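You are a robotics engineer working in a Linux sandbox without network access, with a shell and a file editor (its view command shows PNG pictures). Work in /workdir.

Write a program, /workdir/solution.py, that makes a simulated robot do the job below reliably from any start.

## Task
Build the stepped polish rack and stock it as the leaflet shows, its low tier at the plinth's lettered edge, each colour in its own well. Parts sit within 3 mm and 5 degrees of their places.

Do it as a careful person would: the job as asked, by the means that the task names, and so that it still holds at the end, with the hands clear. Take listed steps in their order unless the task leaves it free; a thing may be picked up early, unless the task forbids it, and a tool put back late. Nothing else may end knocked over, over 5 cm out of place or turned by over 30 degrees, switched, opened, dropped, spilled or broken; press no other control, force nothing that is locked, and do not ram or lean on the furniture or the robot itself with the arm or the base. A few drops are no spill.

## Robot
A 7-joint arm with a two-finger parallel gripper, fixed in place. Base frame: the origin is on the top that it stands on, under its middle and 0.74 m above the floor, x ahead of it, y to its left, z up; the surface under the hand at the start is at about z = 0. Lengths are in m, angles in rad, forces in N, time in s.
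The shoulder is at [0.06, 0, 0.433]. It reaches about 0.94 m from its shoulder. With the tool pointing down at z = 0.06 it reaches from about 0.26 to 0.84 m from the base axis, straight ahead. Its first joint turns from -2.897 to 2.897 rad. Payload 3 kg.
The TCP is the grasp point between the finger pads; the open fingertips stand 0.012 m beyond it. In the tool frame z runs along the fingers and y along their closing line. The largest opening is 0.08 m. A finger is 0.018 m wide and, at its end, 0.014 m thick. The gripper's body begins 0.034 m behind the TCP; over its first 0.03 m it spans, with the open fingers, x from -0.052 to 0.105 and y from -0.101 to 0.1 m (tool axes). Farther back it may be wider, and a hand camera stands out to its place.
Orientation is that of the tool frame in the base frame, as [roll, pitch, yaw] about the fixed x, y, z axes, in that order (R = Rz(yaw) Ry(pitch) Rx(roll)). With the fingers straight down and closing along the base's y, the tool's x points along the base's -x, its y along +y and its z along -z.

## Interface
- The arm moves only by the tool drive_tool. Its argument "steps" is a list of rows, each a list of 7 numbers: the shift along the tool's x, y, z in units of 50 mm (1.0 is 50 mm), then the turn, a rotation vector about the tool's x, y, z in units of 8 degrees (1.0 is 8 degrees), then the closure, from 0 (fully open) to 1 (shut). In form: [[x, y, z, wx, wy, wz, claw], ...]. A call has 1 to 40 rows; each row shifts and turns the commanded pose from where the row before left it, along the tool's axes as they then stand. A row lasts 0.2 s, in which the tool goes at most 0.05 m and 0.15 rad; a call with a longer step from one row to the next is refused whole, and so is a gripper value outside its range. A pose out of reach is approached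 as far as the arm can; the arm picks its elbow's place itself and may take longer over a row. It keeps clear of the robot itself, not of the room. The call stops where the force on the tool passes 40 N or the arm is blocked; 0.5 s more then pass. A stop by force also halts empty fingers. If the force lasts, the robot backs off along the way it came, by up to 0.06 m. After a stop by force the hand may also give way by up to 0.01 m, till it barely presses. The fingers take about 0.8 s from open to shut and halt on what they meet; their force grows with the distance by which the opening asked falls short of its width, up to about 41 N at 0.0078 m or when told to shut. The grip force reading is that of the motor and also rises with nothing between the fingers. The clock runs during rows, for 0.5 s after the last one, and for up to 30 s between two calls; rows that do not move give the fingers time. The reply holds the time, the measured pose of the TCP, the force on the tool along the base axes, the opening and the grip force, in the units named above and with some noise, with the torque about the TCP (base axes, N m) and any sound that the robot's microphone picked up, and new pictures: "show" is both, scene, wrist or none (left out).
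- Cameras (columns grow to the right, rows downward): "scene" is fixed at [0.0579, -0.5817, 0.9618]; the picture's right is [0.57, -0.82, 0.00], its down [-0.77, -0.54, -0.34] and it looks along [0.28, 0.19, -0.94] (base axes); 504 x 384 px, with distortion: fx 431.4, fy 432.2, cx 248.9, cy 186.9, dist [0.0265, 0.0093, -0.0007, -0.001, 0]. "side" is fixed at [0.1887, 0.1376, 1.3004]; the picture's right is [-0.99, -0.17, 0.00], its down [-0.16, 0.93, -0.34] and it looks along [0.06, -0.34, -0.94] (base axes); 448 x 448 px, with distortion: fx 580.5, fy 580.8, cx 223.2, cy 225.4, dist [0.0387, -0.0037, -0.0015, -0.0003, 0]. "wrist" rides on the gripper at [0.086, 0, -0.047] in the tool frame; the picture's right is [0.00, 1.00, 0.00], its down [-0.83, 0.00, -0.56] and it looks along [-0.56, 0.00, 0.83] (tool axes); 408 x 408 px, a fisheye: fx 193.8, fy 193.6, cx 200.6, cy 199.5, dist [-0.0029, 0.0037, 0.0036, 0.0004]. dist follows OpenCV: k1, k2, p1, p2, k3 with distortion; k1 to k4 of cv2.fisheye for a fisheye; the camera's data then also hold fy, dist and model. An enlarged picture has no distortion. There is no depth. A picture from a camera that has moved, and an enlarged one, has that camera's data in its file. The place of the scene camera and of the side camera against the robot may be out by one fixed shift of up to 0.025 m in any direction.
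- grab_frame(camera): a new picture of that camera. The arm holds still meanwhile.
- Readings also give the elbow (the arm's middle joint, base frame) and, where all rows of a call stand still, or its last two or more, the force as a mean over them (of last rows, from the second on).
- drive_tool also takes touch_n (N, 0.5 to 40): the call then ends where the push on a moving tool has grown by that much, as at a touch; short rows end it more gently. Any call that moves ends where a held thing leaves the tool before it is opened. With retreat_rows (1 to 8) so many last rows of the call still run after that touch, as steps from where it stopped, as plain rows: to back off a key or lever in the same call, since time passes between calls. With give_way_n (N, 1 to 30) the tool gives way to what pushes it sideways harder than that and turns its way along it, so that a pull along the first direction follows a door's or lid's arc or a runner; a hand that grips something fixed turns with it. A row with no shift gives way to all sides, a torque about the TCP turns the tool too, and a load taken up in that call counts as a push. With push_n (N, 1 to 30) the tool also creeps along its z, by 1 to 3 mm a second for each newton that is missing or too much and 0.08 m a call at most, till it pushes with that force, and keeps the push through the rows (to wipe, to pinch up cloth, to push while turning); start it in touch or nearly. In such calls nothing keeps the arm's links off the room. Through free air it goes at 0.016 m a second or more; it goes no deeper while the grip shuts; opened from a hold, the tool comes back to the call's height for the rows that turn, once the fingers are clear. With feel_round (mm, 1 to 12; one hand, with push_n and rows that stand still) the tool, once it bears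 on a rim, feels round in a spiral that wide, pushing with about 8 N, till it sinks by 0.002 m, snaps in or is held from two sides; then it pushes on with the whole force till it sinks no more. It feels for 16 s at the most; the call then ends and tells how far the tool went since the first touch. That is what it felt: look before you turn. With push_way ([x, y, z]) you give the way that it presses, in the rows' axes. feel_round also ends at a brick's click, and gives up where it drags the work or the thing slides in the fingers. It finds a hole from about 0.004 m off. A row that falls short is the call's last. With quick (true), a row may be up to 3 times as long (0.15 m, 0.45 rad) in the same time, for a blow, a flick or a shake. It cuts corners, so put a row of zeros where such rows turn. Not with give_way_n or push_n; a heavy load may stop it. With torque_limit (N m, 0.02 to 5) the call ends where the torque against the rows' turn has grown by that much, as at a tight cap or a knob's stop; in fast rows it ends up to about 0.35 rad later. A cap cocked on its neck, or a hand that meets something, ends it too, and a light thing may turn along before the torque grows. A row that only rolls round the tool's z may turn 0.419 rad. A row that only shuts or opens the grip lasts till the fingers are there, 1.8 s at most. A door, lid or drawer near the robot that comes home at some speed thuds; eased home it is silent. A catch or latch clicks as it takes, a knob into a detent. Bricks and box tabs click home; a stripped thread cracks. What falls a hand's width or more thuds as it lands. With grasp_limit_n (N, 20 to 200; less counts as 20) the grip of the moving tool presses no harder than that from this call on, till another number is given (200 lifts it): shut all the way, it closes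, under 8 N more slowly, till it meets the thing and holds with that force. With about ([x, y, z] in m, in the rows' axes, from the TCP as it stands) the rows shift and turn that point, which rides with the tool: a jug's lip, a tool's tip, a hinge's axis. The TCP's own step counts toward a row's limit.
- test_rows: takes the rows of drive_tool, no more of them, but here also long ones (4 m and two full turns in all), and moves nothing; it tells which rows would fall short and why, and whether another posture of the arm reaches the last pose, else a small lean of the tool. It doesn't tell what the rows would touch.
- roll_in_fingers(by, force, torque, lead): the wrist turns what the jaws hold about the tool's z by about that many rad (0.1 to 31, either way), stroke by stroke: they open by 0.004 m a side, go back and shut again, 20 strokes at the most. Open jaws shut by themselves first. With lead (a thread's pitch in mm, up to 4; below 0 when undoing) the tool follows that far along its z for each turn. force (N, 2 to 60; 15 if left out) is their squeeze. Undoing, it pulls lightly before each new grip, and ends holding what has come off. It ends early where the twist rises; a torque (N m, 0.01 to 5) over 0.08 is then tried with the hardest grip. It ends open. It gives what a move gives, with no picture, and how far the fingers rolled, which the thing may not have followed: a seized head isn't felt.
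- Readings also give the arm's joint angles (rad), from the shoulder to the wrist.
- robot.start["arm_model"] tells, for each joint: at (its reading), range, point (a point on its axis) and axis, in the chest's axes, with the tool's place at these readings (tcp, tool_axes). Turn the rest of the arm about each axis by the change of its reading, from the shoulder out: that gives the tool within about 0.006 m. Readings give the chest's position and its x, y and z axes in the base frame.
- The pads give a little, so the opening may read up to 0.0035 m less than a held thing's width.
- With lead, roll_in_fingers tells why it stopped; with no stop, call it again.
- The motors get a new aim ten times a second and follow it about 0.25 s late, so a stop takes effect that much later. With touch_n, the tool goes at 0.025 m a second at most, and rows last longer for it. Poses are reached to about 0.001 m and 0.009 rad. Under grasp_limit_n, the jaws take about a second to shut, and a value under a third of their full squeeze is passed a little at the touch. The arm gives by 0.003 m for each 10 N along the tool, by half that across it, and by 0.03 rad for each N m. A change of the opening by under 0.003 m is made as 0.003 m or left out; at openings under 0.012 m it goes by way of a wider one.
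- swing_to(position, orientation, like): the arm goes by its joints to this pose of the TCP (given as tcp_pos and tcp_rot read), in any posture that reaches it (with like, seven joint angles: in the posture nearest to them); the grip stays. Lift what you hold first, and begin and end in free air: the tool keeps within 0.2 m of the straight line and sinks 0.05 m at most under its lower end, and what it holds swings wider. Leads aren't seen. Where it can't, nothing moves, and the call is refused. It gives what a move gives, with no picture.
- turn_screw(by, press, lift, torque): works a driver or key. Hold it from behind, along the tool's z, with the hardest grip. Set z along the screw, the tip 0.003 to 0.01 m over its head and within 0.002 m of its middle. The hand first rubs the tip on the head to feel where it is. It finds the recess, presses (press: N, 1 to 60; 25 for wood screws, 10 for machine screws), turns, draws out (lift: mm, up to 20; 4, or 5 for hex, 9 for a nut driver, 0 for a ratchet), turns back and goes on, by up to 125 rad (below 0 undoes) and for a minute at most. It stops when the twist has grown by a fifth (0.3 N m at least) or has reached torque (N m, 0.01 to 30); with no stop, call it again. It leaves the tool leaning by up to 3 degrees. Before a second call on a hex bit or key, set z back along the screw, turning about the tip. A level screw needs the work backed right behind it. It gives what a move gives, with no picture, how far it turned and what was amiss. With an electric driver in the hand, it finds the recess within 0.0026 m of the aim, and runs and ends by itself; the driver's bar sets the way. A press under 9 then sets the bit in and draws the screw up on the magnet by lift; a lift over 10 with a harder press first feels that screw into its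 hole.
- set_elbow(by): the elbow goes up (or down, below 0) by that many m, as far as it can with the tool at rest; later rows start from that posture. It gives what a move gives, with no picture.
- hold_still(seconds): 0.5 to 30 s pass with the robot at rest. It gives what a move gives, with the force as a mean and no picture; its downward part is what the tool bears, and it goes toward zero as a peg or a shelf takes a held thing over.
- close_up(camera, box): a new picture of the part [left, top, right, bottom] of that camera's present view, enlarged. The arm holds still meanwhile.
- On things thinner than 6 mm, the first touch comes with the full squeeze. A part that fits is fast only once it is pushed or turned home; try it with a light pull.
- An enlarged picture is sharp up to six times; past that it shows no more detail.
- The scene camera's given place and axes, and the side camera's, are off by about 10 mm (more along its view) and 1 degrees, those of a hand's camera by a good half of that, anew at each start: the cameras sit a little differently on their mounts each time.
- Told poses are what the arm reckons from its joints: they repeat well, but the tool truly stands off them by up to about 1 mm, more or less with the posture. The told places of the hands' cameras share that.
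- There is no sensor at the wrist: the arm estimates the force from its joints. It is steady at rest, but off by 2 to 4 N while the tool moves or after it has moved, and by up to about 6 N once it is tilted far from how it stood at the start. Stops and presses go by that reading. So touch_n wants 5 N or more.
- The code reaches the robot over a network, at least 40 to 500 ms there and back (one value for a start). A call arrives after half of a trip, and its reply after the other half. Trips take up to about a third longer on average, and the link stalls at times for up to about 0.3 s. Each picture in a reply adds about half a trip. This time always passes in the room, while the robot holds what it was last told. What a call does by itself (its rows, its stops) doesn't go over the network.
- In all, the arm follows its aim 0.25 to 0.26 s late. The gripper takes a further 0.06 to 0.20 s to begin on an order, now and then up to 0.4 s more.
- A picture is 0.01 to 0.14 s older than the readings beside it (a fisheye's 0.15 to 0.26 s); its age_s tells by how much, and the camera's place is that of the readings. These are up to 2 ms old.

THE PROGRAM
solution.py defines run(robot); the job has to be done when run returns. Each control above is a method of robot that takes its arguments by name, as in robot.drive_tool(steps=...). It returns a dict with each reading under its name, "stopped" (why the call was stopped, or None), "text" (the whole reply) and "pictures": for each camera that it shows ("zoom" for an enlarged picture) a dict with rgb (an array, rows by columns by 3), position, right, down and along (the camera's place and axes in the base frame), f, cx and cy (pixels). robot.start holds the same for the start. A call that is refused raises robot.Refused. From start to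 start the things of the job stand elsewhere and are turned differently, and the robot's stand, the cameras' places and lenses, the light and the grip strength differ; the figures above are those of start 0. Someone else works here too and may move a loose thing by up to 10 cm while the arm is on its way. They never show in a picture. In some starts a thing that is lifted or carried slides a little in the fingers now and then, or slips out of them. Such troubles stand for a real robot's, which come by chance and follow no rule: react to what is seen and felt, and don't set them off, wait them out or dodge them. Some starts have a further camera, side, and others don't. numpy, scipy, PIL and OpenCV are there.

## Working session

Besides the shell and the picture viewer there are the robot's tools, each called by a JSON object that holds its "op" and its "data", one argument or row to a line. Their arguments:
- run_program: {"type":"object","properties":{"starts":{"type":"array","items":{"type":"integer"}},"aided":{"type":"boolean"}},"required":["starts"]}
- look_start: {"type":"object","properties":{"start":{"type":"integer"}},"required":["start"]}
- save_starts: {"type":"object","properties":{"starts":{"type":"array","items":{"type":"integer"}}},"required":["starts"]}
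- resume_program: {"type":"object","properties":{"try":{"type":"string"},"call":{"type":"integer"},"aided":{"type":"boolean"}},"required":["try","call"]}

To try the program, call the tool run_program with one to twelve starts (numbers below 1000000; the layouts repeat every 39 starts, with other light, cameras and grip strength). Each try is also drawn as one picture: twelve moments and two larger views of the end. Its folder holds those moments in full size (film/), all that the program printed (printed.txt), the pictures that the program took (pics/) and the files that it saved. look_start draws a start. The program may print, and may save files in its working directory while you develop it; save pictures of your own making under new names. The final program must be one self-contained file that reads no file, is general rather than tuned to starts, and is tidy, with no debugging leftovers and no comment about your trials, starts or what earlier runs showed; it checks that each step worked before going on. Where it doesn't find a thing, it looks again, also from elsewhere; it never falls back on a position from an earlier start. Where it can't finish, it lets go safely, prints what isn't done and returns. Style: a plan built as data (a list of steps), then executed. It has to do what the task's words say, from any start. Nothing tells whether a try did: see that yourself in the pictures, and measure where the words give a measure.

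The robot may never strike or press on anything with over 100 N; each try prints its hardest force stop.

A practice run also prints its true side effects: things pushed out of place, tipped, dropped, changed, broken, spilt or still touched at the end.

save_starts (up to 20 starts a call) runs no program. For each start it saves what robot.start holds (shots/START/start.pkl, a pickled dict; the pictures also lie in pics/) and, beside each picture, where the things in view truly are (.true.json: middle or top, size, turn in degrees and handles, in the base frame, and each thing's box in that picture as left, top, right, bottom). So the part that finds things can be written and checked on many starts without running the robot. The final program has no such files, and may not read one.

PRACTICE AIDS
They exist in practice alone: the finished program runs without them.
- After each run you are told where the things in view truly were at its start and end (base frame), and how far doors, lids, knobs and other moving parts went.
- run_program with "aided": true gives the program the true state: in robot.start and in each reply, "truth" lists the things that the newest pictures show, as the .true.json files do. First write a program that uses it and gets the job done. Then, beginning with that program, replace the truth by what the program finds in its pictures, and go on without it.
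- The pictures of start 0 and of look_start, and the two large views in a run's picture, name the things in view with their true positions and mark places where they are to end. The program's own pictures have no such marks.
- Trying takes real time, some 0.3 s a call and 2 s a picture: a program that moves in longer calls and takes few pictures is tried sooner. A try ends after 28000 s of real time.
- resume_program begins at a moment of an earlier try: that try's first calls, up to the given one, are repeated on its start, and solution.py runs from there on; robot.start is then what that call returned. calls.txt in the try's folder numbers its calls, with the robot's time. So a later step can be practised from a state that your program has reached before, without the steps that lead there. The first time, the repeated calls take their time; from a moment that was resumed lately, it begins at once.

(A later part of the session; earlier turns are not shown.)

```bash
cd /workdir && cat src/g_plan.py src/h_bench.py
```

```text
# ---------------------------------------------------------------- ways to hold the parts

@dataclass(eq=False)
class Grasp:
    """The tool's pose in a part's axes, the width it holds, the opening it comes with, what speaks against it, whether
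    it is too rough to fit the part with, how far short it may be taken, and whether the part may roll in it."""
    pose: np.ndarray
    width: float
    opening: float
    cost: float
    rough: bool = False
    spare: float = 4.5 * MM
    rolls: bool = False


@dataclass(eq=False)
class Pinch:
    """Points by which a part can be pinched however it lies: the direction across the part there (along it if it is
    round), its width, and how far past such a point the fingertips should reach and have to."""
    points: list
    axis: np.ndarray
    width: float
    bites: tuple
    round: bool = False


@dataclass(eq=False)
class Kind:
    """How one kind of part is handled: its usual grasps, its pinches, the turns that leave it alike, the ways to set it
    down in groups that are each a move further from being fitted, how deep it goes in, where it waits over its seat,
    its points that are worth a close look, how far (degrees) it tends to turn between the pads, and the leans at which
    it can stay in its seat."""
    shape: Shape
    grasps: list
    pinches: list
    twins: list
    stances: list
    depth: float
    hover: tuple
    marks: list
    play: tuple
    wobble: tuple = (0,)


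def spins(count, *rests):
    return [turn(EZ * 2 * math.pi * k / count) @ rest for k in range(count) for rest in rests or [np.eye(4)]]


def leaning(place, azimuth, pitch=0, roll=0):
    return aim(place, azimuth * DEG, pitch * DEG, roll * DEG)


def downhill(tool):
    """The steepest way down in the plane of the pads."""
    return unit(tool[2, 1] * tool[:3, 1] - EZ)


def backed_off(tool, distance=0.032):
    """The tool drawn back as steeply as its pads allow, or along its fingers if these lean far."""
    onward = downhill(tool) if tool[:3, 2] @ downhill(tool) > math.cos(41 * DEG) else tool[:3, 2]
    return shift(*-distance * onward) @ tool


def biting(point, closing, pitch, bite):
    """The tool that closes along a direction and comes down on a point, with its lowest fingertips that far past it."""
    up = unit(EZ - closing[2] * closing)
    tool = np.eye(4)
    tool[:3, :3] = np.c_[np.cross(up, closing), closing, -up] @ turn(EY * pitch * DEG)[:3, :3]
    tip = 0.012 * tool[:3, 2]
    return shift(*point - tip + (tip @ up - (carry(tool, fingertips(0)) @ up).min() - bite) * up) @ tool


def improvised(kind, pose):
    """Grasps made up for a part as it lies."""
    own, floor = Solids([(pose, kind.shape.solids)]), kind.shape.underside(pose) - 0.3 * MM
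    for pinch in kind.pinches:
        axis, opening, (ample, least) = pose[:3, :3] @ pinch.axis, min(pinch.width + 0.011, WIDEST), np.array(pinch.bites) * MM
        bare = hand(opening)
        closings = [turn(axis * roll * DEG)[:3, :3] @ unit(np.cross(EZ, axis)) for roll in (0, 12, -12, 24, -24)] if pinch.round else [axis]
        closings = [sign * c for c in closings for sign in (1, -1) if abs(axis[2] if pinch.round else c[2]) < 0.7]
        for point, closing, pitch in itertools.product(carry(pose, pinch.points), closings, (0, 14, -14, 29, -28, -33, 37, 45)):
            lowest = carry(biting(point, closing, pitch, 0), fingertips(opening))[:, 2].min()
            deepest = min(ample, (lowest - floor) / math.sqrt(1 - closing[2] ** 2))
            for bite in np.arange(deepest, least, -max(1.5 * MM, (ample - least) / 3)):
                tool = biting(point, closing, pitch, bite)
                lever = np.linalg.norm((point - carry(pose, kind.shape.middle))[:2])
                cost = 9 + (pitch / 30) ** 2 + 8 * closing[2] ** 2 + 20 * lever + 4 * ((ample - bite) / (ample - least)) ** 2
                if all(own.gap_to(bare, backed_off(tool, distance)) > 0.5 * MM for distance in (0, 0.008)):
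                    yield Grasp(inverse(pose) @ tool, pinch.width, opening, cost, kind in (TIERS, BOTTLES), bite - least, kind is RAILS)


def side_grasps():
    return [Grasp(leaning((0, 0.034, 0.088), azimuth, pitch), 2 * SIDE_HALF, 0.024, cost + (pitch / 25) ** 2)
            for azimuth, cost in ((-90, 0), (90, 1.5)) for pitch in (0, 10, -10, 20, -20, 30, -30)]


def tier_grasps():
    across = [Grasp(biting(x * MM * EX, closing, pitch, -MM), 2 * TIER_Y, 0.053, (x / 30) ** 2 + (pitch / 15) ** 2)
              for x in (0, 20, -20, 40, -40) for closing in (-EY, EY) for pitch in (0, 12, -12, 25)]
    by_wells = [Grasp(leaning((0, WELL_Y, TIER_TOP - (8.5 - abs(pitch) / 8) * MM), azimuth, pitch) @ shift(z=-0.012),
                      0.067, 0.076, 4 + (pitch / 30) ** 2, abs(pitch) > 10)
                for azimuth in (-90, 90) for pitch in (0, 8, -8, -15, -20, -25, -30)]
    return across + by_wells


def rail_grasps():
    return [Grasp(leaning((x * MM, 0, BAR_HEIGHT), 0, pitch, roll) @ shift(z=-reach * MM), 2 * BAR_RADIUS, 0.014,
                  (x / 15) ** 2 + (pitch / 8) ** 2 + (roll / 6) ** 2 + reach / 8)
            for x in range(-30, 46, 15) for pitch in (0, 12, -12) for roll in (0, 5, -5, 10, -10) for reach in (0, 4, 7.5)]


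def bottle_grasps():
    return [Grasp(leaning((0, 0, 0.057), 0, pitch), 2 * CAP_RADIUS, 0.025, (pitch / 30) ** 2, pitch < -12) for pitch in (0, 15, -10, 30, -25)]


SIDES = Kind(
    SIDE, side_grasps(),
    [Pinch([(0, y * MM, z * MM) for y, z in ((45, 90), (0, 55), (-55, 20), (10, 14), (60, 40))], EX, 2 * SIDE_HALF, (14, 0)),
     Pinch([(0, STEP_RUN, 0.085)], EY, STEP_RUN, (4.7, 0)),
     Pinch([(0, y, STEP_TOPS[1] / 2) for y in (0.014, -0.014)], EZ, STEP_TOPS[1], (4.7, 0)),
     Pinch([(0, -0.036, STEP_TOPS[0] / 2)], EZ, STEP_TOPS[0], (4.7, 0))],
    spins(1), [spins(4), spins(12, *SIDE.falls)], SLOT_DEPTH, (0.03, 0, 0.025), [pin_foot(0), pin_foot(1)], (0.03, 2.5, 0.1))
TIERS = Kind(
    TIER, tier_grasps(),
    [Pinch([(x * MM, 0, TIER_TOP / 2) for x in (0, 35, -35, 60, -60, 85, -85)], EY, 2 * TIER_Y, (6.5, -3)),
     Pinch([(x * MM, y * MM, TIER_TOP / 2) for x in (23, -23, 80, -80) for y in (10, -10)], EZ, TIER_TOP, (12, -2))],
    spins(1), [spins(2), spins(4, turn(EY * math.pi / 2), turn(-EY * math.pi / 2)), spins(2, *TIER.falls)],
    PIN_HEIGHT, (0, -0.01, 0.04), [(x, 0, TIER_TOP) for x in (-0.075, 0.075)], (0.5, 2.5, 0.5))
RAILS = Kind(
    RAIL, rail_grasps(),
    [Pinch([(x * MM, 0, BAR_HEIGHT) for x in (0, 25, -25, 45, -45)], EX, 2 * BAR_RADIUS, (9, 1.2), True),
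     Pinch([(x, 0, z) for x in (-LEG_X, LEG_X) for z in (0.017, 0.019, 0.021)], EX, 2 * BAR_RADIUS, (7, 1.2))],
    spins(2), [spins(1), spins(12, *RAIL.falls)], LEG_DEPTH, (0, 0, 0.022), [(x, 0, 0.028) for x in (-LEG_X, LEG_X)], (1, 0.7, 0.3), (0, -5, 5))
BOTTLES = Kind(
    BOTTLE, bottle_grasps(),
    [Pinch([(0, 0, 0.05)], EZ, 2 * CAP_RADIUS, (12, 3), True), Pinch([(0, 0, 0.02)], EZ, 2 * BOTTLE_RADIUS, (10, 3), True)],
    spins(24), [spins(1), spins(12, BOTTLE.rests[1])], WELL_DEPTH, (0, 0, 0.025), [(0, 0, 0.03)], (0.3, 0.6, 0.3))


# ---------------------------------------------------------------- the plan

@dataclass(eq=False)
class Step:
    """A part to be fitted. Each mate names a host, a point of the host, and the point of the part that goes there."""
    name: str
    kind: Kind
    mates: list
    colour: str = ""

    @property
    def sort(self):
        return self.kind.shape, self.colour

    @property
    def hosts(self):
        return list(dict.fromkeys(host for host, _, _ in self.mates))

    @property
    def needs(self):
        """The steps that must be done first; among the rails and among the bottles the order is free."""
        return [step.name for step in PLAN[:PLAN.index(self)] if step.kind is not self.kind or self.kind in (SIDES, TIERS)]


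TIER_NAMES = ["low tier", "middle tier", "top tier"]
SIDE_PLACES = {"left side": -SIDE_X, "right side": SIDE_X}
COLOURS = [["red", "orange", "yellow"], ["green", "teal", "blue"], ["purple", "pink", "black"]]

PLAN = (
    [Step(name, SIDES, [("plinth", (x, y, PLINTH_TOP - SLOT_DEPTH), (0, y, 0)) for y in (-0.06, 0.06)])
     for name, x in SIDE_PLACES.items()]
    + [Step(tier, TIERS, [(side, pin_foot(k), (x, 0, 0)) for side, x in SIDE_PLACES.items()])
       for k, tier in enumerate(TIER_NAMES)]
    + [Step(f"rail of the {tier}", RAILS, [(tier, (x, LEG_Y, TIER_TOP - LEG_DEPTH), (x, 0, 0)) for x in (-LEG_X, LEG_X)])
       for tier in TIER_NAMES]
    + [Step(f"{colour} bottle", BOTTLES, [(tier, (x, WELL_Y, TIER_TOP - WELL_DEPTH), (0, 0, 0))], colour)
       for tier, row in zip(TIER_NAMES, COLOURS) for x, colour in zip((-WELL_X, 0, WELL_X), row)]
)

HOMES = {"plinth": np.zeros(3)}
for planned in PLAN:
    HOMES[planned.name] = np.mean([HOMES[host] + point - np.array(own) for host, point, own in planned.mates], 0)


# ---------------------------------------------------------------- what is known of the work place

# For each shape: how many there are, the least score in a sweep and the least support of a fit.
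STOCK = {PLINTH: (1, 0.4, 0.7), LEAFLET: (1, 0.3, 0.7), TIER: (3, 0.55, 0.62), SIDE: (2, 0.65, 0.5), RAIL: (3, 0.85, 0.33),
         BOTTLE: (1, 0.5, 0.45)}
SORTS = [(shape, "") for shape in STOCK if shape is not BOTTLE] + [(BOTTLE, colour) for row in COLOURS for colour in row]


class Bench:
    """The things that have been seen: loose ones, the one in hand, and by name those that make up the rack."""

    def __init__(self):
        self.loose, self.held, self.built = [], None, {}
        self.fixtures, self.vacated, self.balks, self.phantoms, self.ghosts = [], [], [], [], []
        self.last_seen = {}
        self.rack_lost, self.shaken, self.leeway = False, False, 0.04
        self.white = np.full(3, 170.0)
        self.ground = [np.array([0.39, 0.0, 0.0])]

    @property
    def bodies(self):
        return self.loose + list(self.built.values())

    def all_of(self, shape, colour=""):
        return [b for b in self.bodies + [self.held] if b and b.shape is shape and b.colour == colour]

    def missing(self):
        return [sort for sort in SORTS if len(self.all_of(*sort)) < STOCK[sort[0]][0]]

    def room(self, *without):
        self.ghosts = [b for b in self.ghosts if (b.shape, b.colour) in self.missing()]
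        return Room([b for b in self.bodies + self.fixtures + self.ghosts if b not in without], self.ground, self.balks)

    def lose(self, body, lingers=True):
        """Forgets where a thing is. Till it is found again the arm keeps off its last place, if it may linger there."""
        self.last_seen[body.shape, body.colour] = body.place
        self.ghosts = [b for b in self.ghosts if (b.shape, b.colour) in self.missing()] + [replace(body)] * lingers
        self.loose = [b for b in self.loose if b is not body]
        self.built = {name: b for name, b in self.built.items() if b is not body}

    def pick_up(self, part):
        self.loose.remove(part)
        self.held = part
        self.fixtures += part.holders
        if part.pose[2, 2] > 0.99 and not part.astray:
            self.vacated.append(Body(part.shape, part.pose))

    # ---- the rack

    def seat(self, step):
        """Where a step's part belongs, going by its hosts."""
        targets = np.array([carry(self.built[host].pose, point) for host, point, _ in step.mates])
        own = np.array([point for _, _, point in step.mates])
        yaw = yaw_of(self.built[step.hosts[0]].pose)
        if len(own) > 1:
            yaw = math.atan2(*(targets[1] - targets[0])[1::-1]) - math.atan2(*(own[1] - own[0])[1::-1])
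        return level(*targets.mean(0), yaw) @ shift(*-own.mean(0))

    def seated(self, step, views):
        """The step's part if the views show it in its seat, where it may lean within its play; or None."""
        seat, kind = self.seat(step), step.kind
        mouth = shift(z=kind.depth / 2)
        scene = [b for b in self.bodies if b is not self.built.get(step.name)]
        tried = [Body(kind.shape, seat @ mouth @ turn(EX * lean * DEG) @ inverse(mouth), step.colour) for lean in kind.wobble]
        for body in tried:
            fit([Freedom([body], body.pose @ mouth, spread((1, 0.8, 0.7), (2.5, 1.5, 1)))], views, scene, (3, 2, 1.5, 1, 0.7))
        part = max(tried, key=lambda body: body.support)
        off = np.linalg.norm(offset(seat @ mouth, part.pose @ mouth)[:3] * (1, 1, 0.6))
        say("   seated?", step.name, offset(seat, part.pose) * 1000, "%.2f %.0f" % (part.support, part.evidence))
        there = part.support > (0.55 if kind is RAILS else 0.45) and off < 2.5 * MM and part.lean < (4 + max(kind.wobble)) * DEG
        return part if there and (not step.colour or colour_share(part, views, scene, self.white) > 0.1) else None

    def place_rack(self, pose):
        for name, body in self.built.items():
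            body.pose = level(*pose[:2, 3], 0, yaw_of(pose)) @ shift(*HOMES[name])

    def fit_rack(self, views, leeway, reaches, screens=()):
        """Fits the rack as one piece; tells what share of its edges then show."""
        plinth, rack = self.built["plinth"], [b for b in self.built.values() if b.shape in (PLINTH, SIDE, TIER)]
        self.place_rack(plinth.pose)
        freedom = Freedom(rack, plinth.pose, spread((leeway, leeway, 0.6), (0.03, 0.03, leeway / 2)))
        fit([freedom], views, self.bodies + list(screens), reaches)
        for name, body in self.built.items():
            body.pose = plinth.pose @ shift(*HOMES[name])
        return sum(b.support * b.evidence for b in rack) / (sum(b.evidence for b in rack) + 1e-9)

    def measure_rack(self, views, hosts=(), screens=()):
        """Finds the rack near its known place, and the hosts within their play; notes if it is not there."""
        before = self.built["plinth"].pose
        share = self.fit_rack(views, 1, (2.5, 1.5, 1), screens)
        if share < 0.65:
            near = self.built["plinth"].pose
            wider = self.fit_rack(views, 5, (8, 6, 4, 2.5, 1.5, 1), screens)
            if wider < share + 0.08:
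                self.place_rack(near)
                wider = self.fit_rack(views, 1, (1,), screens)
            share = wider
        say("   rack share %.2f" % share)
        self.rack_lost = share < 0.45
        if self.rack_lost:
            self.place_rack(before)
        elif hosts:
            fit([upright(self.built[name], (0.5, 0.5, 0.2), (0.1, 0.1, 0.3)) for name in hosts], views, self.bodies + list(screens), (1.5, 1, 0.7, 0.7))

    def find_rack(self, views):
        """Looks for the rack, as far as it is built, all round its last place."""
        self.measure_rack(views)
        if self.rack_lost:
            before = self.built["plinth"].pose
            whole = Shape("rack", [solid + HOMES[name] for name, b in self.built.items() for solid in b.shape.screens])
            for name, body in self.built.items():
                whole.include(body.shape, HOMES[name])
            for pose, _ in Chart(wide(views), before[:3, 3], 0.2, self.white).sweep(whole, np.eye(4), "", 4):
                self.place_rack(min((pose @ end for end in spins(2)), key=lambda pose: gap(before, pose)[1]))
                self.measure_rack(views)
                if not self.rack_lost:
                    self.ground += list(carry(self.built["plinth"].pose, PLINTH.corners))
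                    return
            self.place_rack(before)

    # ---- loose things

    def settle(self, shape, colour, pose, views):
        """The body that fits the views best near a pose, on the top or on a tray."""
        scene = [b for b in self.bodies if np.linalg.norm(b.place - pose[:3, 3]) < 0.3]
        ends = spins(2) if shape is TIER else [shift(x) for x in (0, -0.006, 0.006)] if shape is RAIL else spins(1)
        floors = [TRAY_FLOOR] if shape is RAIL and pose[2, 2] > 0.9 else [0, TRAY_FLOOR]
        tried = [Body(shape, shape.lowered(pose, floor) @ end, colour) for floor in floors for end in ends]
        for body in tried:
            fit([upright(body, (4, 4, 0.3), (0.05, 0.05, 3))], views, scene + body.holders, (5, 4, 2.5, 1.5, 1))
        return max(tried, key=lambda body: body.support)

    def refitted(self, part, shape, views, reaches):
        """A copy of a loose part, fitted afresh to the views."""
        scene = [b for b in self.bodies if b is not part] + part.holders
        floors = [0, TRAY_FLOOR] if part.shape is BOTTLE and not part.views else [part.shape.underside(part.pose)]
        leeway = (4, 3) if part.views else ((4, 4, 0.5), (0.1, 0.1, 3))
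        strays = (0, -0.006, 0.006, -0.012, 0.012) if shape is RAIL.close else (0,)
        tried = [Body(shape, shape.lowered(part.pose, floor) @ shift(stray), part.colour) for floor in floors for stray in strays]
        for body in tried:
            fit([upright(body, *leeway)], views + list(part.views), scene, reaches)
            judge(body, views, scene + [body])
        return max(tried, key=lambda body: body.support - 10 * np.linalg.norm((body.place - part.place)[:2]))

    def confirm(self, part, views):
        """Fits a part to near views; tells whether it is there, and forgets it if not."""
        body = self.refitted(part, part.shape.close, views, (6, 4, 2.5, 1.5, 1, 0.7))
        others = [b for b in self.bodies if b is not part]
        there = body.support > 0.4 and (not part.colour or colour_share(body, views, others, self.white) > 0.1)
        say("   confirm", (body.place - part.place) * 1000, "%.2f" % body.support, part.colour and "%.2f" % colour_share(body, views, others, self.white))
        if there:
            part.pose = body.pose
        else:
            self.phantoms.append(part)
            self.lose(part)
        return there

    def review(self, views, but=None):
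        """Checks the loose things near the camera and forgets those that the views show to be gone; tells if any are."""
        count = len(self.loose)
        for part in [b for b in self.loose if b.shape is not LEAFLET and b is not but]:
            if min(np.linalg.norm((part.place - view.pose[:3, 3])[:2]) for view in views) < 0.2:
                body = self.refitted(part, part.shape, views, (4, 2.5, 1.5))
                say("   review", part.shape.name, part.colour, (body.place - part.place) * 1000, "%.2f %.0f" % (body.support, body.evidence))
                if body.support < 0.25 and body.evidence > 0.3 * len(part.shape.samples):
                    self.lose(part)
        return len(self.loose) < count

    def admit(self, body, views, least_support):
        """Takes a body for a missing thing, if it is a good likeness and nothing else is known to be there."""
        disproved = sum(b.shape is body.shape and np.linalg.norm(b.place - body.place) < 0.008 for b in self.phantoms) > 1
        if (body.support > least_support and (body.shape, body.colour) in self.missing() and not disproved and not overlap(body, self.bodies)
                and (not body.colour or colour_share(body, views, self.bodies, self.white) > 0.15)):
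            self.loose.append(body)

    def discover(self, views, centre, reach, sorts=SORTS, sure=0.0):
        """Adds the missing things that the views show resting in their usual way within reach of a centre."""
        sorts = [sort for sort in self.missing() if sort in sorts]
        chart = Chart(wide(views), centre, reach, self.white, 0.27 if (LEAFLET, "") in sorts else 0.14)
        for shape, colour in sorts:
            count, least_score, least_support = STOCK[shape]
            found = [(score, self.settle(shape, colour, pose, views)) for rest in shape.rests
                     for pose, score in chart.sweep(shape, rest, colour, count + 1) if score > least_score]
            for _, body in sorted(found, key=lambda pair: -pair[0] - pair[1].support):
                self.admit(body, views, max(least_support, sure))

    def rummage(self, views, centre, reach, sort):
        """Bodies of a sort that the views may show within reach of a centre, however they lie or lean; the likeliest first."""
        (shape, colour), clue = sort, sort[0].clue
        scene = [b for b in self.bodies if np.linalg.norm((b.place - centre)[:2]) < reach + 0.15]
        solids = Solids([(b.pose, b.shape.solids) for b in scene])
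        top = max([0.06] + [carry(b.pose, b.shape.corners)[:, 2].max() + 0.02 for b in scene if b.shape in (TIER, SIDE)])
        chart = Chart(wide(views), centre, reach, self.white, 0.11, scene)
        guesses = [guess for lean in clue.leans for floor in np.arange(-0.004, top, 0.012 if clue is shape else 0.008)
                   for guess in chart.sweep(clue, clue.lowered(lean @ shift(*-clue.middle), floor), colour, 2)]

        def plausible(body, leeway):
            depth = min(shape.underside(body.pose), solids.gap_to(Solids([(np.eye(4), shape.screens)]), body.pose))
            return -leeway < depth < 0.016 + leeway and not overlap(body, scene)

        bodies, begun = [], []
        for pose, score in sorted(guesses, key=lambda guess: -guess[1]):
            ends = carry(pose, clue.corners)
            if len(bodies) > 160 or any(np.linalg.norm(ends - other, axis=1).max() < 0.012 for other in begun):
                continue
            begun.append(ends)
            for body in (Body(shape, pose @ setting, colour, astray=True) for setting in shape.settings):
                if plausible(body, 0.012):
                    fit([upright(body, 5, 8)], views, scene, (6, 5, 4, 2.5, 1.5, 1))
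                    bodies.append(body)
                    body.rank, body.score = len(begun), score  # DEV
        return sorted((body for body in bodies if plausible(body, 0.005)), key=lambda body: -body.merit)

    def add_landmarks(self, view):
        """Adds the plinth and the tiers that one view shows, however far off the camera's told pose is."""
        chart = Chart([view], view.pose[:3, 3], 0.42, self.white)
        for shape, floor in ((PLINTH, 0), (TIER, TRAY_FLOOR)):
            count, least_score, least_support = STOCK[shape]
            for pose, score in chart.sweep(shape, np.eye(4), "", count):
                body = Body(shape, shift(z=floor) @ pose)
                if score > least_score and (shape, "") in self.missing() and not overlap(body, self.bodies):
                    trial = Body(shape, body.pose)
                    fit([upright(trial, (10, 10, 12), (1, 1, 3))], [view], (), (6, 4, 2.5, 1.5, 1))
                    if trial.support > least_support:
                        self.loose.append(body)

    def calibrate(self, views, mount, reaches):
        """Finds how the camera sits on the hand from the plinth and the tiers, and what white looks like."""
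        marks = [b for b in self.bodies if b.shape in (PLINTH, TIER)]
        for body in marks:
            body.pose = level(*body.pose[:2, 3], 0 if body.shape is PLINTH else TRAY_FLOOR, yaw_of(body.pose))
        fit([upright(b, (20, 20, 0.3 if b.shape is PLINTH else 2), (0.05, 0.05, 5)) for b in marks], views, self.bodies, reaches, mount)
        spots = [carry(b.pose, (x, y, TIER_TOP)) for b in self.all_of(TIER) for x in (-0.07, -0.0235, 0.0235, 0.07) for y in (-0.006, 0.006)]
        if spots:
            shown = [view.colours(view.pixels(np.array(spots)))[view.sees(np.array(spots), self.bodies)] for view in views]
            self.white = np.median(np.vstack(shown + [self.white]), 0)
```

```bash
cd /workdir && cat src/i_routes.py src/e_arm.py
```

```text
# ---------------------------------------------------------------- choosing grasps, routes and viewpoints

SLACK = 4.5 * MM
FOLDED = 2.96


@dataclass(eq=False)
class Leg:
    """One end of a transfer: the part's pose there, the tool's way out as shifts, and the joints at its end."""
    pose: np.ndarray
    way: list
    cost: float
    joints: np.ndarray = None


@dataclass(eq=False)
class Transfer:
    part: Body
    grasp: Grasp
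    take: Leg
    put: Leg

    @property
    def cost(self):
        return self.grasp.cost + self.take.cost + self.put.cost


def along(way, pose):
    return [shift(*step) @ pose for step in way]


def legs(kind, grasp, poses, ways, room, slack=0.0, touch=0.0):
    """The legs that the hand has room for if it may stay high by slack, and the part seem to graze things by touch;
    the cheapest first."""
    bare, laden = hand(grasp.opening), hand(grasp.width, (inverse(grasp.pose), kind.shape.solids))
    found = []
    for pose in poses:
        tool = pose @ grasp.pose
        if tool[2, 2] > -0.45 or carry(tool, fingertips(grasp.opening))[:, 2].min() < kind.shape.underside(pose) - 0.5 * MM:
            continue
        at_part = crowding(min(room.hand_gap(bare, shift(z=slack) @ tool), room.hand_gap(bare, backed_off(tool))), 0.012)
        for extra, way in ways if at_part < math.inf else []:
            route = along(way, tool)
            passed = between(route[1], route[-1], 0.02)
            cost = extra + max(at_part, crowding(min(room.hand_gap(laden, p) for p in passed) + MM + touch, 0.008))
            found.append(Leg(pose, way, float(cost)))
            if cost <= extra + at_part:
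                break
    return sorted((leg for leg in found if leg.cost < math.inf), key=lambda leg: leg.cost)


def best_leg(options, grasp, room, near, limit=math.inf):
    """The leg that is cheapest, and under a limit, once the arm's posture counts too; or None."""
    best = None
    for leg in options:
        if leg.cost >= limit:
            break
        cost, joints = room.posture(along(leg.way, leg.pose @ grasp.pose), near)
        if leg.cost + cost < limit:
            best, limit = Leg(leg.pose, leg.way, leg.cost + cost, joints), leg.cost + cost - 0.1
    return best


def ways_out(kind, place):
    """Straight up, up a little and then away from the robot or towards it, or aslant; each with its cost."""
    up, outward = (kind.depth + 0.008) * EZ, unit((place - SHOULDER) * (1, 1, 0))
    return ([(cost, [0 * up, up, up + rise * EZ + out * outward]) for cost, rise, out in
             ((0, 0.04, 0), (0.5, 0.04, 0.04), (1, 0.03, 0.08), (1, 0.04, -0.05))]
            + [(12, [0 * up, aside, 2 * aside + 0.04 * EZ]) for aside in circle(0.02, 0.008, 8)])


def ways_in(step, seat):
    """From the seat up to where the part waits: inward of its mates, so that the camera sees them."""
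    kind = step.kind
    inward = -np.sign(np.mean([point[0] for _, point, _ in step.mates]))
    hover = seat[:3, :3] @ (np.array(kind.hover) * (inward, 1, 1)) + kind.depth * EZ
    return [(0, [0 * EZ, hover[2] * EZ, hover]), (1, [0 * EZ, (kind.depth + 0.012) * EZ])]


def best_transfer(kind, rooms, targets, put_ways, joints, rough):
    """The cheapest way to bring one of the parts, each given with the room round it, to one of the targets; or None."""
    targets = [target @ twin for target in targets for twin in kind.twins]
    choices = [(grasp, part, kind.twins) for grasp in kind.grasps for part in rooms]
    choices += [(grasp, part, spins(1)) for part in rooms if part.astray or part.lean > 0.1 for grasp in improvised(kind, part.pose)]
    best, limit = None, math.inf
    for grasp, part, twins in sorted(choices, key=lambda choice: choice[0].cost):
        if grasp.cost < limit and (rough or not grasp.rough):
            room = rooms[part]
            takes = legs(kind, grasp, [part.pose @ twin for twin in twins], ways_out(kind, part.place), room, touch=3 * MM * part.astray)
            puts = legs(kind, grasp, targets, put_ways, room, SLACK * (kind is RAILS)) if takes else []
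            take = best_leg(takes, grasp, room, joints, limit - grasp.cost - puts[0].cost) if puts else None
            put = best_leg(puts, grasp, room, take.joints, limit - grasp.cost - take.cost) if take else None
            if put:
                best = Transfer(part, grasp, take, put)
                limit = best.cost - 0.1
    return best


def next_transfer(kind, rooms, stages, joints):
    """The transfer that brings a part to the earliest of the stages (targets, ways there), provided that it can be
    brought on from there to the first; or None."""
    for k, (targets, ways) in enumerate(stages):
        while transfer := best_transfer(kind, rooms, targets, ways, joints, rough=k > 0):
            moved = Body(kind.shape, transfer.put.pose, astray=True)
            if k == 0 or next_transfer(kind, {moved: rooms[transfer.part]}, stages[:k], transfer.put.joints):
                return transfer
            targets = [target for target in targets if not np.allclose(target[:3, 2:], moved.pose[:3, 2:])]
    return None


def rises(room, solids, pose, joints):
    """The pose and ever higher ones to which the tool can go straight up; each with the joints there."""
    found = [(pose, joints)]
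    near = min(room.gap_along(joints[None], solids), 0.01)
    for height in (0.025, 0.05, 0.08, 0.12, 0.17, 0.23):
        passed = follow(found[-1][1], between(found[-1][0], shift(z=height) @ pose, 0.02))
        if passed is None or passed[-1, 3] > max(FOLDED, joints[3]) or room.gap_along(passed, solids) < near - MM:
            break
        found.append((shift(z=height) @ pose, passed[-1]))
    return found


def swept(first, last):
    return np.linspace(first, last, 2 + int(np.abs(last - first).max() / 0.04))


def roominess(room, solids, pose):
    return min(room.hand_gap(solids, pose), solids.underside(pose) - 2 * TRAY_FLOOR)


def passable(room, solids, passed, margins):
    """Whether the hand keeps these margins in the postures passed, and the arm half as much."""
    return ((room.arm_gaps(passed) > margins / 2).all()
            and all(roominess(room, solids, pose) > margin for pose, margin in zip(forward(passed)[0], margins)))


def detour(room, solids, first, last, ample):
    """Postures that lead from first to last round all obstacles, found by growing a random tree from each; or None."""
    ends = np.array([first, last])
    spare = np.array([min(roominess(room, solids, forward(end)[0][0]), 2 * room.arm_gaps(end)[0]) - MM for end in ends])

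    def free(one, other):
        passed = swept(one, other)
        margins = (spare + 0.02 * np.abs(passed[:, None] - ends).max(2)).min(1)
        return passable(room, solids, passed, np.minimum(margins, ample))

    def nearest(tree, joints):
        return min(tree, key=lambda path: np.abs(path[-1] - joints) @ (2, 2, 1, 2, 1, 1, 0.5))

    random, trees = np.random.default_rng(0), [[[first]], [[last]]]
    for count in range(600):
        wish = first + (last - first) * random.uniform(0, 1, 7) + random.normal(0, 0.3, 7) - (0, 0.3, 0, 0.15, 0, 0, 0)
        path = nearest(trees[count % 2], wish)
        step = path[-1] + (wish - path[-1]) * min(1, random.uniform(0.1, 0.7) / np.abs(wish - path[-1]).max())
        step = np.clip(step, JOINT_RANGE[:, 0] + 0.05, JOINT_RANGE[:, 1] - 0.05)
        if free(path[-1], step):
            trees[count % 2].append(path + [step])
            other = nearest(trees[1 - count % 2], step)
            if free(step, other[-1]):
                stops = (path + [step] + other[::-1])[::-1 if count % 2 else 1]
                kept = [0]
                while kept[-1] < len(stops) - 1:
                    kept.append(next(k for k in range(len(stops) - 1, kept[-1], -1) if free(stops[kept[-1]], stops[k])))
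                return [stops[k] for k in kept[1:]]
    return None


def passage(room, solids, start, start_joints, end, end_joints):
    """The lowest roomy passage between two poses: the pose to climb to, the postures to swing to, and the pose
    at the last of these."""
    climbs, descents = rises(room, solids, start, start_joints), rises(room, solids, end, end_joints)
    pairs = sorted(itertools.product(range(len(climbs)), range(len(descents))), key=lambda pair: pair[0] ** 2 + pair[1] ** 2)
    for ample in (0.026, 0.014, 0.005):
        for (here, first), (there, last) in ((climbs[i], descents[j]) for i, j in pairs):
            passed = swept(first, last)
            if passable(room, solids, passed, np.full(len(passed), ample)):
                return here, [last], there
        (here, first), (there, last) = climbs[:3][-1], descents[:3][-1]
        stops = detour(room, solids, first, last, ample)
        if stops:
            return here, stops, there
    raise Hindrance("there is no clear way for the arm")


def viewpoint(room, solids, target, eyes, screens, near):
    """The best tool pose and joints from which the camera, at one of the eyes (cost, place), sees the target; or None."""
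    options = []
    for (extra, eye), azimuth, pitch in itertools.product(eyes, range(0, 360, 20), (0, 20, -20)):
        tool = leaning((0, 0, 0), azimuth, pitch)
        tool[:3, 3] = eye - carry(tool, MOUNT[:3, 3])
        sight = unit(carry(inverse(tool @ MOUNT), target))
        if sight[2] > 0.75 and sight[1] < 0.2 and not any(
                hidden(carry(inverse(b.pose), [target]), carry(inverse(b.pose), eye), b.shape.screens, MM)[0] for b in screens):
            options.append((extra + 4 * (1 - sight[2]) + (pitch / 40) ** 2 + crowding(room.hand_gap(solids, tool) - 0.01), tool))
    best, least = None, math.inf
    for cost, tool in sorted(options, key=lambda option: option[0]):
        if cost >= least:
            break
        strained, joints = room.posture([tool], near)
        if cost + strained < least:
            best, least = (tool, joints), cost + strained
    return best


# ---------------------------------------------------------------- the arm's geometry

SHOULDER = np.array([0.06, 0.0, 0.433])
UPPER_ARM = np.array([0.0825, 0.0, 0.316])
FOREARM = np.array([-0.0825, 0.0, 0.384])
WRIST_TO_TCP = np.array([-0.088, 0.0, 0.207])
JOINT_RANGE = np.array([[-2.862, 2.862], [-1.728, 1.728], [-2.862, 2.862], [0.105, 3.037],
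                        [-2.862, 2.862], [-0.576, 3.124], [-3.648, 2.077]])
HEADROOM, HEADROOM_FROM = 0.68, 0.34

# Balls that cover the links: the joint they follow, their place from the shoulder, elbow or wrist, their radius.
LINK_BALLS = [(1, 0, 0.055, 0, 0.07), (1, 0, -0.055, 0, 0.07), (1, 0, 0, 0.1, 0.07), (2, 0, 0, 0.19, 0.065),
              (2, 0.04, 0.02, 0.26, 0.07), (3, 0, 0.05, 0, 0.065), (3, 0, -0.05, 0, 0.065), (3, -0.06, 0, 0.07, 0.07),
              (3, -0.0825, 0, 0.14, 0.06), (4, 0, 0.05, -0.17, 0.055), (4, 0, 0.08, -0.09, 0.045), (4, 0, 0.065, 0, 0.06),
              (5, 0, -0.01, 0, 0.056), (5, -0.088, 0, -0.03, 0.055), (5, -0.088, 0, 0.03, 0.052), (5, -0.088, 0, 0.075, 0.047),
              (6, -0.045, -0.045, 0.082, 0.034)]

# The robot keeps the balls of its wrist and of its hand out of those round its base.
WRIST_BALLS = slice(9, None)
HAND_BALLS = np.array([[0, y, -0.084, 0.035] for y in (-0.076, 0, 0.076)] + [[0.09, 0, -0.055, 0.01]])
BASE_BALLS = np.array([[0.05, 0, 0.11, 0.107], [0.069, 0, 0.205, 0.088], [0.06, 0, 0.28, 0.066], [0.06, 0, 0.385, 0.105],
                       [0.06, 0, 0.433, 0.12], [-0.02, 0, 0.14, 0.1]])


def spin(axis, angles):
    """Rotation matrices about y (1) or z (2) for an array of angles."""
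    a, b = (2, 0) if axis == 1 else (0, 1)
    out = np.zeros(np.shape(angles) + (3, 3))
    out[..., axis, axis] = 1
    out[..., a, a] = out[..., b, b] = np.cos(angles)
    out[..., b, a] = np.sin(angles)
    out[..., a, b] = -out[..., b, a]
    return out


def forward(joints):
    """For rows of joint angles: the tool's poses and the link balls (x, y, z, radius)."""
    joints = np.atleast_2d(joints)
    axes = list(itertools.accumulate((spin(2 - k % 2, joints[:, k]) for k in range(7)), np.matmul))
    elbow = SHOULDER + axes[2] @ UPPER_ARM
    wrist = elbow + axes[3] @ FOREARM
    origins = [SHOULDER] * 3 + [elbow, wrist, wrist, wrist + axes[5] @ (WRIST_TO_TCP * EX)]
    balls = np.zeros((len(joints), len(LINK_BALLS), 4))
    for k, (joint, *place, radius) in enumerate(LINK_BALLS):
        balls[:, k, :3], balls[:, k, 3] = origins[joint] + axes[joint] @ place, radius
    poses = np.tile(np.eye(4), (len(joints), 1, 1))
    poses[:, :3, :3], poses[:, :3, 3] = axes[6], wrist + axes[5] @ WRIST_TO_TCP
    return poses, balls


def postures(pose):
    """All the joint angles, finely sampled, that put the tool at the pose."""
    q7 = np.arange(*JOINT_RANGE[6], 0.008)
    hand = pose[:3, :3] @ spin(2, -q7)
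    span = pose[:3, 3] - hand @ WRIST_TO_TCP - SHOULDER
    upper, lower = np.linalg.norm(UPPER_ARM), np.linalg.norm(FOREARM)
    crook = math.atan2(UPPER_ARM[0], UPPER_ARM[2]) - math.atan2(FOREARM[0], FOREARM[2])
    found = []
    with np.errstate(invalid="ignore"):
        q4 = crook + np.arccos((dot(span, span) - upper ** 2 - lower ** 2) / (2 * upper * lower))
        in_forearm = spin(1, -q4) @ UPPER_ARM + FOREARM
        in_hand = np.einsum("nij,ni->nj", hand, span)
        opening = np.arccos(in_forearm[:, 2] / np.hypot(in_hand[:, 0], in_hand[:, 2]))
        for sign in (1, -1):
            q6 = wrap(sign * opening - np.arctan2(in_hand[:, 0], in_hand[:, 2]))
            rolled = np.einsum("nij,nj->ni", spin(1, q6), in_hand) * np.sign(in_forearm[:, :1])
            q5 = np.arctan2(-rolled[:, 1], rolled[:, 0])
            arm = hand @ spin(1, -q6) @ spin(2, -q5) @ spin(1, -q4)
            for flip in (1, -1):
                found.append(np.c_[np.arctan2(flip * arm[:, 1, 2], flip * arm[:, 0, 2]), flip * np.arccos(arm[:, 2, 2]),
                                   np.arctan2(flip * arm[:, 2, 1], -flip * arm[:, 2, 0]), q4, q5, q6, q7])
    found = np.vstack(found)
    return found[((found > JOINT_RANGE[:, 0] + 0.02) & (found < JOINT_RANGE[:, 1] - 0.02)).all(1)]


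def strain(joints):
    """How awkward postures are: twisted upper arm or forearm, joints near their stops."""
    room = np.minimum(joints - JOINT_RANGE[:, 0], JOINT_RANGE[:, 1] - joints)
    near_stops = np.maximum(0, 1 - room / np.array([0.4, 0.4, 0.4, 0.12, 0.4, 0.4, 0.3])) ** 2
    swivel = np.sin(joints[..., 1]) * np.sin(joints[..., 2])
    return 3 * near_stops.sum(-1) + 0.5 * joints[..., 2] ** 2 + 4 * swivel ** 2 + 0.15 * joints[..., 4] ** 2


def follow(joints, poses):
    """The postures that the arm passes through, from joints on, as its tool follows the poses; or None
    if it cannot, or only by whirling a joint."""
    passed = [joints]
    for pose in poses:
        length, angle = gap(forward(joints)[0][0], pose)
        for _ in range(10):
            tools = forward(joints + 1e-5 * np.eye(8, 7, -1))[0]
            miss = offset(tools[0], pose)
            if np.abs(miss).max() < 0.001:
                break
            steps = inverse(tools[0]) @ tools[1:] * 1e5
            rates = np.c_[steps[:, :3, 3], steps[:, 2, 1], steps[:, 0, 2], steps[:, 1, 0]]
            for _ in range(2):
                wanted = joints + rates @ np.linalg.solve(rates.T @ rates + 1e-5 * np.eye(6), miss)
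                rates[(wanted < JOINT_RANGE[:, 0]) | (wanted > JOINT_RANGE[:, 1])] = 0
            joints = np.clip(wanted, *JOINT_RANGE.T)
        else:
            return None
        if np.abs(joints - passed[-1]).max() > 0.02 + 11 * length + 3 * angle:
            return None
        passed.append(joints)
    return np.array(passed)


def between(start, end, length=0.03, angle=0.15):
    """Poses at even steps along the straight way from start (left out) to end."""
    six = offset(start, end)
    count = max(1, math.ceil(np.linalg.norm(six[:3]) / length), math.ceil(np.linalg.norm(six[3:]) / angle))
    return [start @ nudge(six * (k + 1) / count) for k in range(count)]


def aim(place, azimuth, pitch=0.0, roll=0.0):
    """The tool pointing down with its camera towards azimuth; pitch above zero lifts the camera's side."""
    return level(*place, azimuth) @ turn(EX * math.pi) @ turn(EY * pitch) @ turn(EX * roll)


# ---------------------------------------------------------------- clearance

PALM = [box((-0.022, 0.022), (-0.088, 0.088), (-0.064, -0.034)), box((-0.024, 0.024), (-0.096, 0.096), (-0.064, -0.0365)),
        box((-0.026, 0.026), (-0.102, 0.102), (-0.064, -0.041)), box((-0.033, 0.033), (-0.104, 0.104), (-0.1, -0.058)), box((-0.053, 0), (-0.02, 0.02), (-0.1, -0.043)),
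        box((0.072, 0.096), (-0.014, 0.014), (-0.06, -0.04)), box((0.08, 0.106), (-0.014, 0.014), (-0.075, -0.054)),
        box((0.02, 0.09), (-0.009, 0.009), (-0.11, -0.06))]
STAND = [box((-0.2, 0.148), (-0.132, 0.217), (0.068, 0.101)), box((-0.13, 0.1), (-0.11, 0.15), (0, 0.07)),
         box((-0.195, -0.105), (0.115, 0.205), (0.1, 1.5))]
BALK_SIZE = np.array([0.012, 0.012, 0.02, 0.12, 0.12, 0.4])
COMPASS = circle(1, 0, 24)[:, :2]


def fingers(opening):
    return [box((-half, half), (sign * opening / 2, sign * (opening / 2 + thick)), along) for sign in (1, -1)
            for half, thick, along in ((0.008, 0.0142, (-0.006, 0.011)), (0.01, 0.02, (-0.018, -0.006)), (0.011, 0.027, (-0.034, -0.018)))]


def hand(opening, *loads):
    """The hand's solids in the tool's axes, with those of loads: pairs of a pose in these axes and boxes."""
    return Solids([(np.eye(4), PALM + fingers(opening)), *loads])


def fingertips(opening):
    return np.array(list(itertools.product((-0.009, 0.009), (-opening / 2 - 0.014, opening / 2 + 0.014), [0.012])))


PALM_CORNERS = Shape("palm", PALM).corners


class Room:
    """What the arm must keep clear of: things, its stand, the top, all that lies far from the known ground,
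    and whatever hangs overhead along the wall behind the leaflet. Balks are tool poses that did not work out."""

    def __init__(self, bodies, ground, balks):
        self.balks = balks
        self.things = Solids([(np.eye(4), STAND)] + [(b.pose, b.shape.solids) for b in bodies])
        self.bounds = np.maximum((np.array(ground)[:, :2] @ COMPASS.T).max(0) + 0.21, COMPASS @ SHOULDER[:2] + 0.25)
        self.eaves = COMPASS, COMPASS @ SHOULDER[:2] + HEADROOM_FROM
        for leaflet in (b for b in bodies if b.shape is LEAFLET):
            back = unit(leaflet.pose[:2, 1])[None]
            self.eaves = back, back @ leaflet.pose[:2, 3] - 0.1

    def hand_gap(self, solids, pose):
        corners = carry(pose, PALM_CORNERS)
        return min(self.things.gap_to(solids, pose), corners[:, 2].min() - TRAY_FLOOR,
                   (self.bounds - corners[:, :2] @ COMPASS.T).min())

    def arm_gaps(self, joints):
        """For rows of joint angles, the least gap of the links to anything."""
        poses, balls = forward(joints)
        centres, radii = balls[..., :3], balls[..., 3]
        overhead = np.maximum(HEADROOM - centres[..., 2], (self.eaves[1] - centres[..., :2] @ self.eaves[0].T).min(2)) - radii
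        around = (self.bounds - centres[..., :2] @ COMPASS.T).min(2) - radii
        outer = np.hstack([balls[:, WRIST_BALLS], np.tile(HAND_BALLS, (len(poses), 1, 1))])
        outer[:, -len(HAND_BALLS):, :3] = HAND_BALLS[:, :3] @ poses[:, :3, :3].transpose(0, 2, 1) + poses[:, None, :3, 3]
        to_base = np.linalg.norm(outer[:, :, None, :3] - BASE_BALLS[:, :3], axis=3) - outer[..., 3:] - BASE_BALLS[:, 3]
        return np.minimum.reduce([self.things.gap_to_balls(balls), to_base.min((1, 2)),
                                  np.minimum.reduce([overhead, around, centres[..., 2] - radii - TRAY_FLOOR]).min(1)])

    def gap_along(self, joints, solids):
        return min(self.arm_gaps(joints).min(), *(self.hand_gap(solids, pose) for pose in forward(joints)[0]))

    def posture(self, route, near=None):
        """The cost of the best posture from which the tool can follow a route, and the joints at the route's end."""
        def effort(joints):
            return strain(joints) + (0 if near is None else 0.08 * np.abs(joints - near).sum(-1))

        balked = 4 * sum(any(np.abs(offset(pose, balk) / BALK_SIZE).max() < 1 for pose in route) for balk in self.balks)
        options = postures(route[0])
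        options = options[np.argsort(effort(options))][:360:6]
        best = math.inf, None
        if len(options):
            costs = effort(options) + crowding(self.arm_gaps(options))
            poses = [pose for start, end in zip(route, route[1:]) for pose in between(start, end)]
            for index in np.argsort(costs)[:3]:
                passed = follow(options[index], poses) if costs[index] < best[0] - 0.5 else None
                cost = math.inf if passed is None else effort(passed).max() + crowding(self.arm_gaps(passed).min())
                if cost < best[0]:
                    best = float(cost), passed[-1]
        return best[0] + balked, best[1]


def crowding(gap, ample=0.02):
    """The cost of passing something with this gap."""
    return np.where(gap < MM, math.inf, 4 * np.maximum(0, 1 - gap / ample) ** 3)
```

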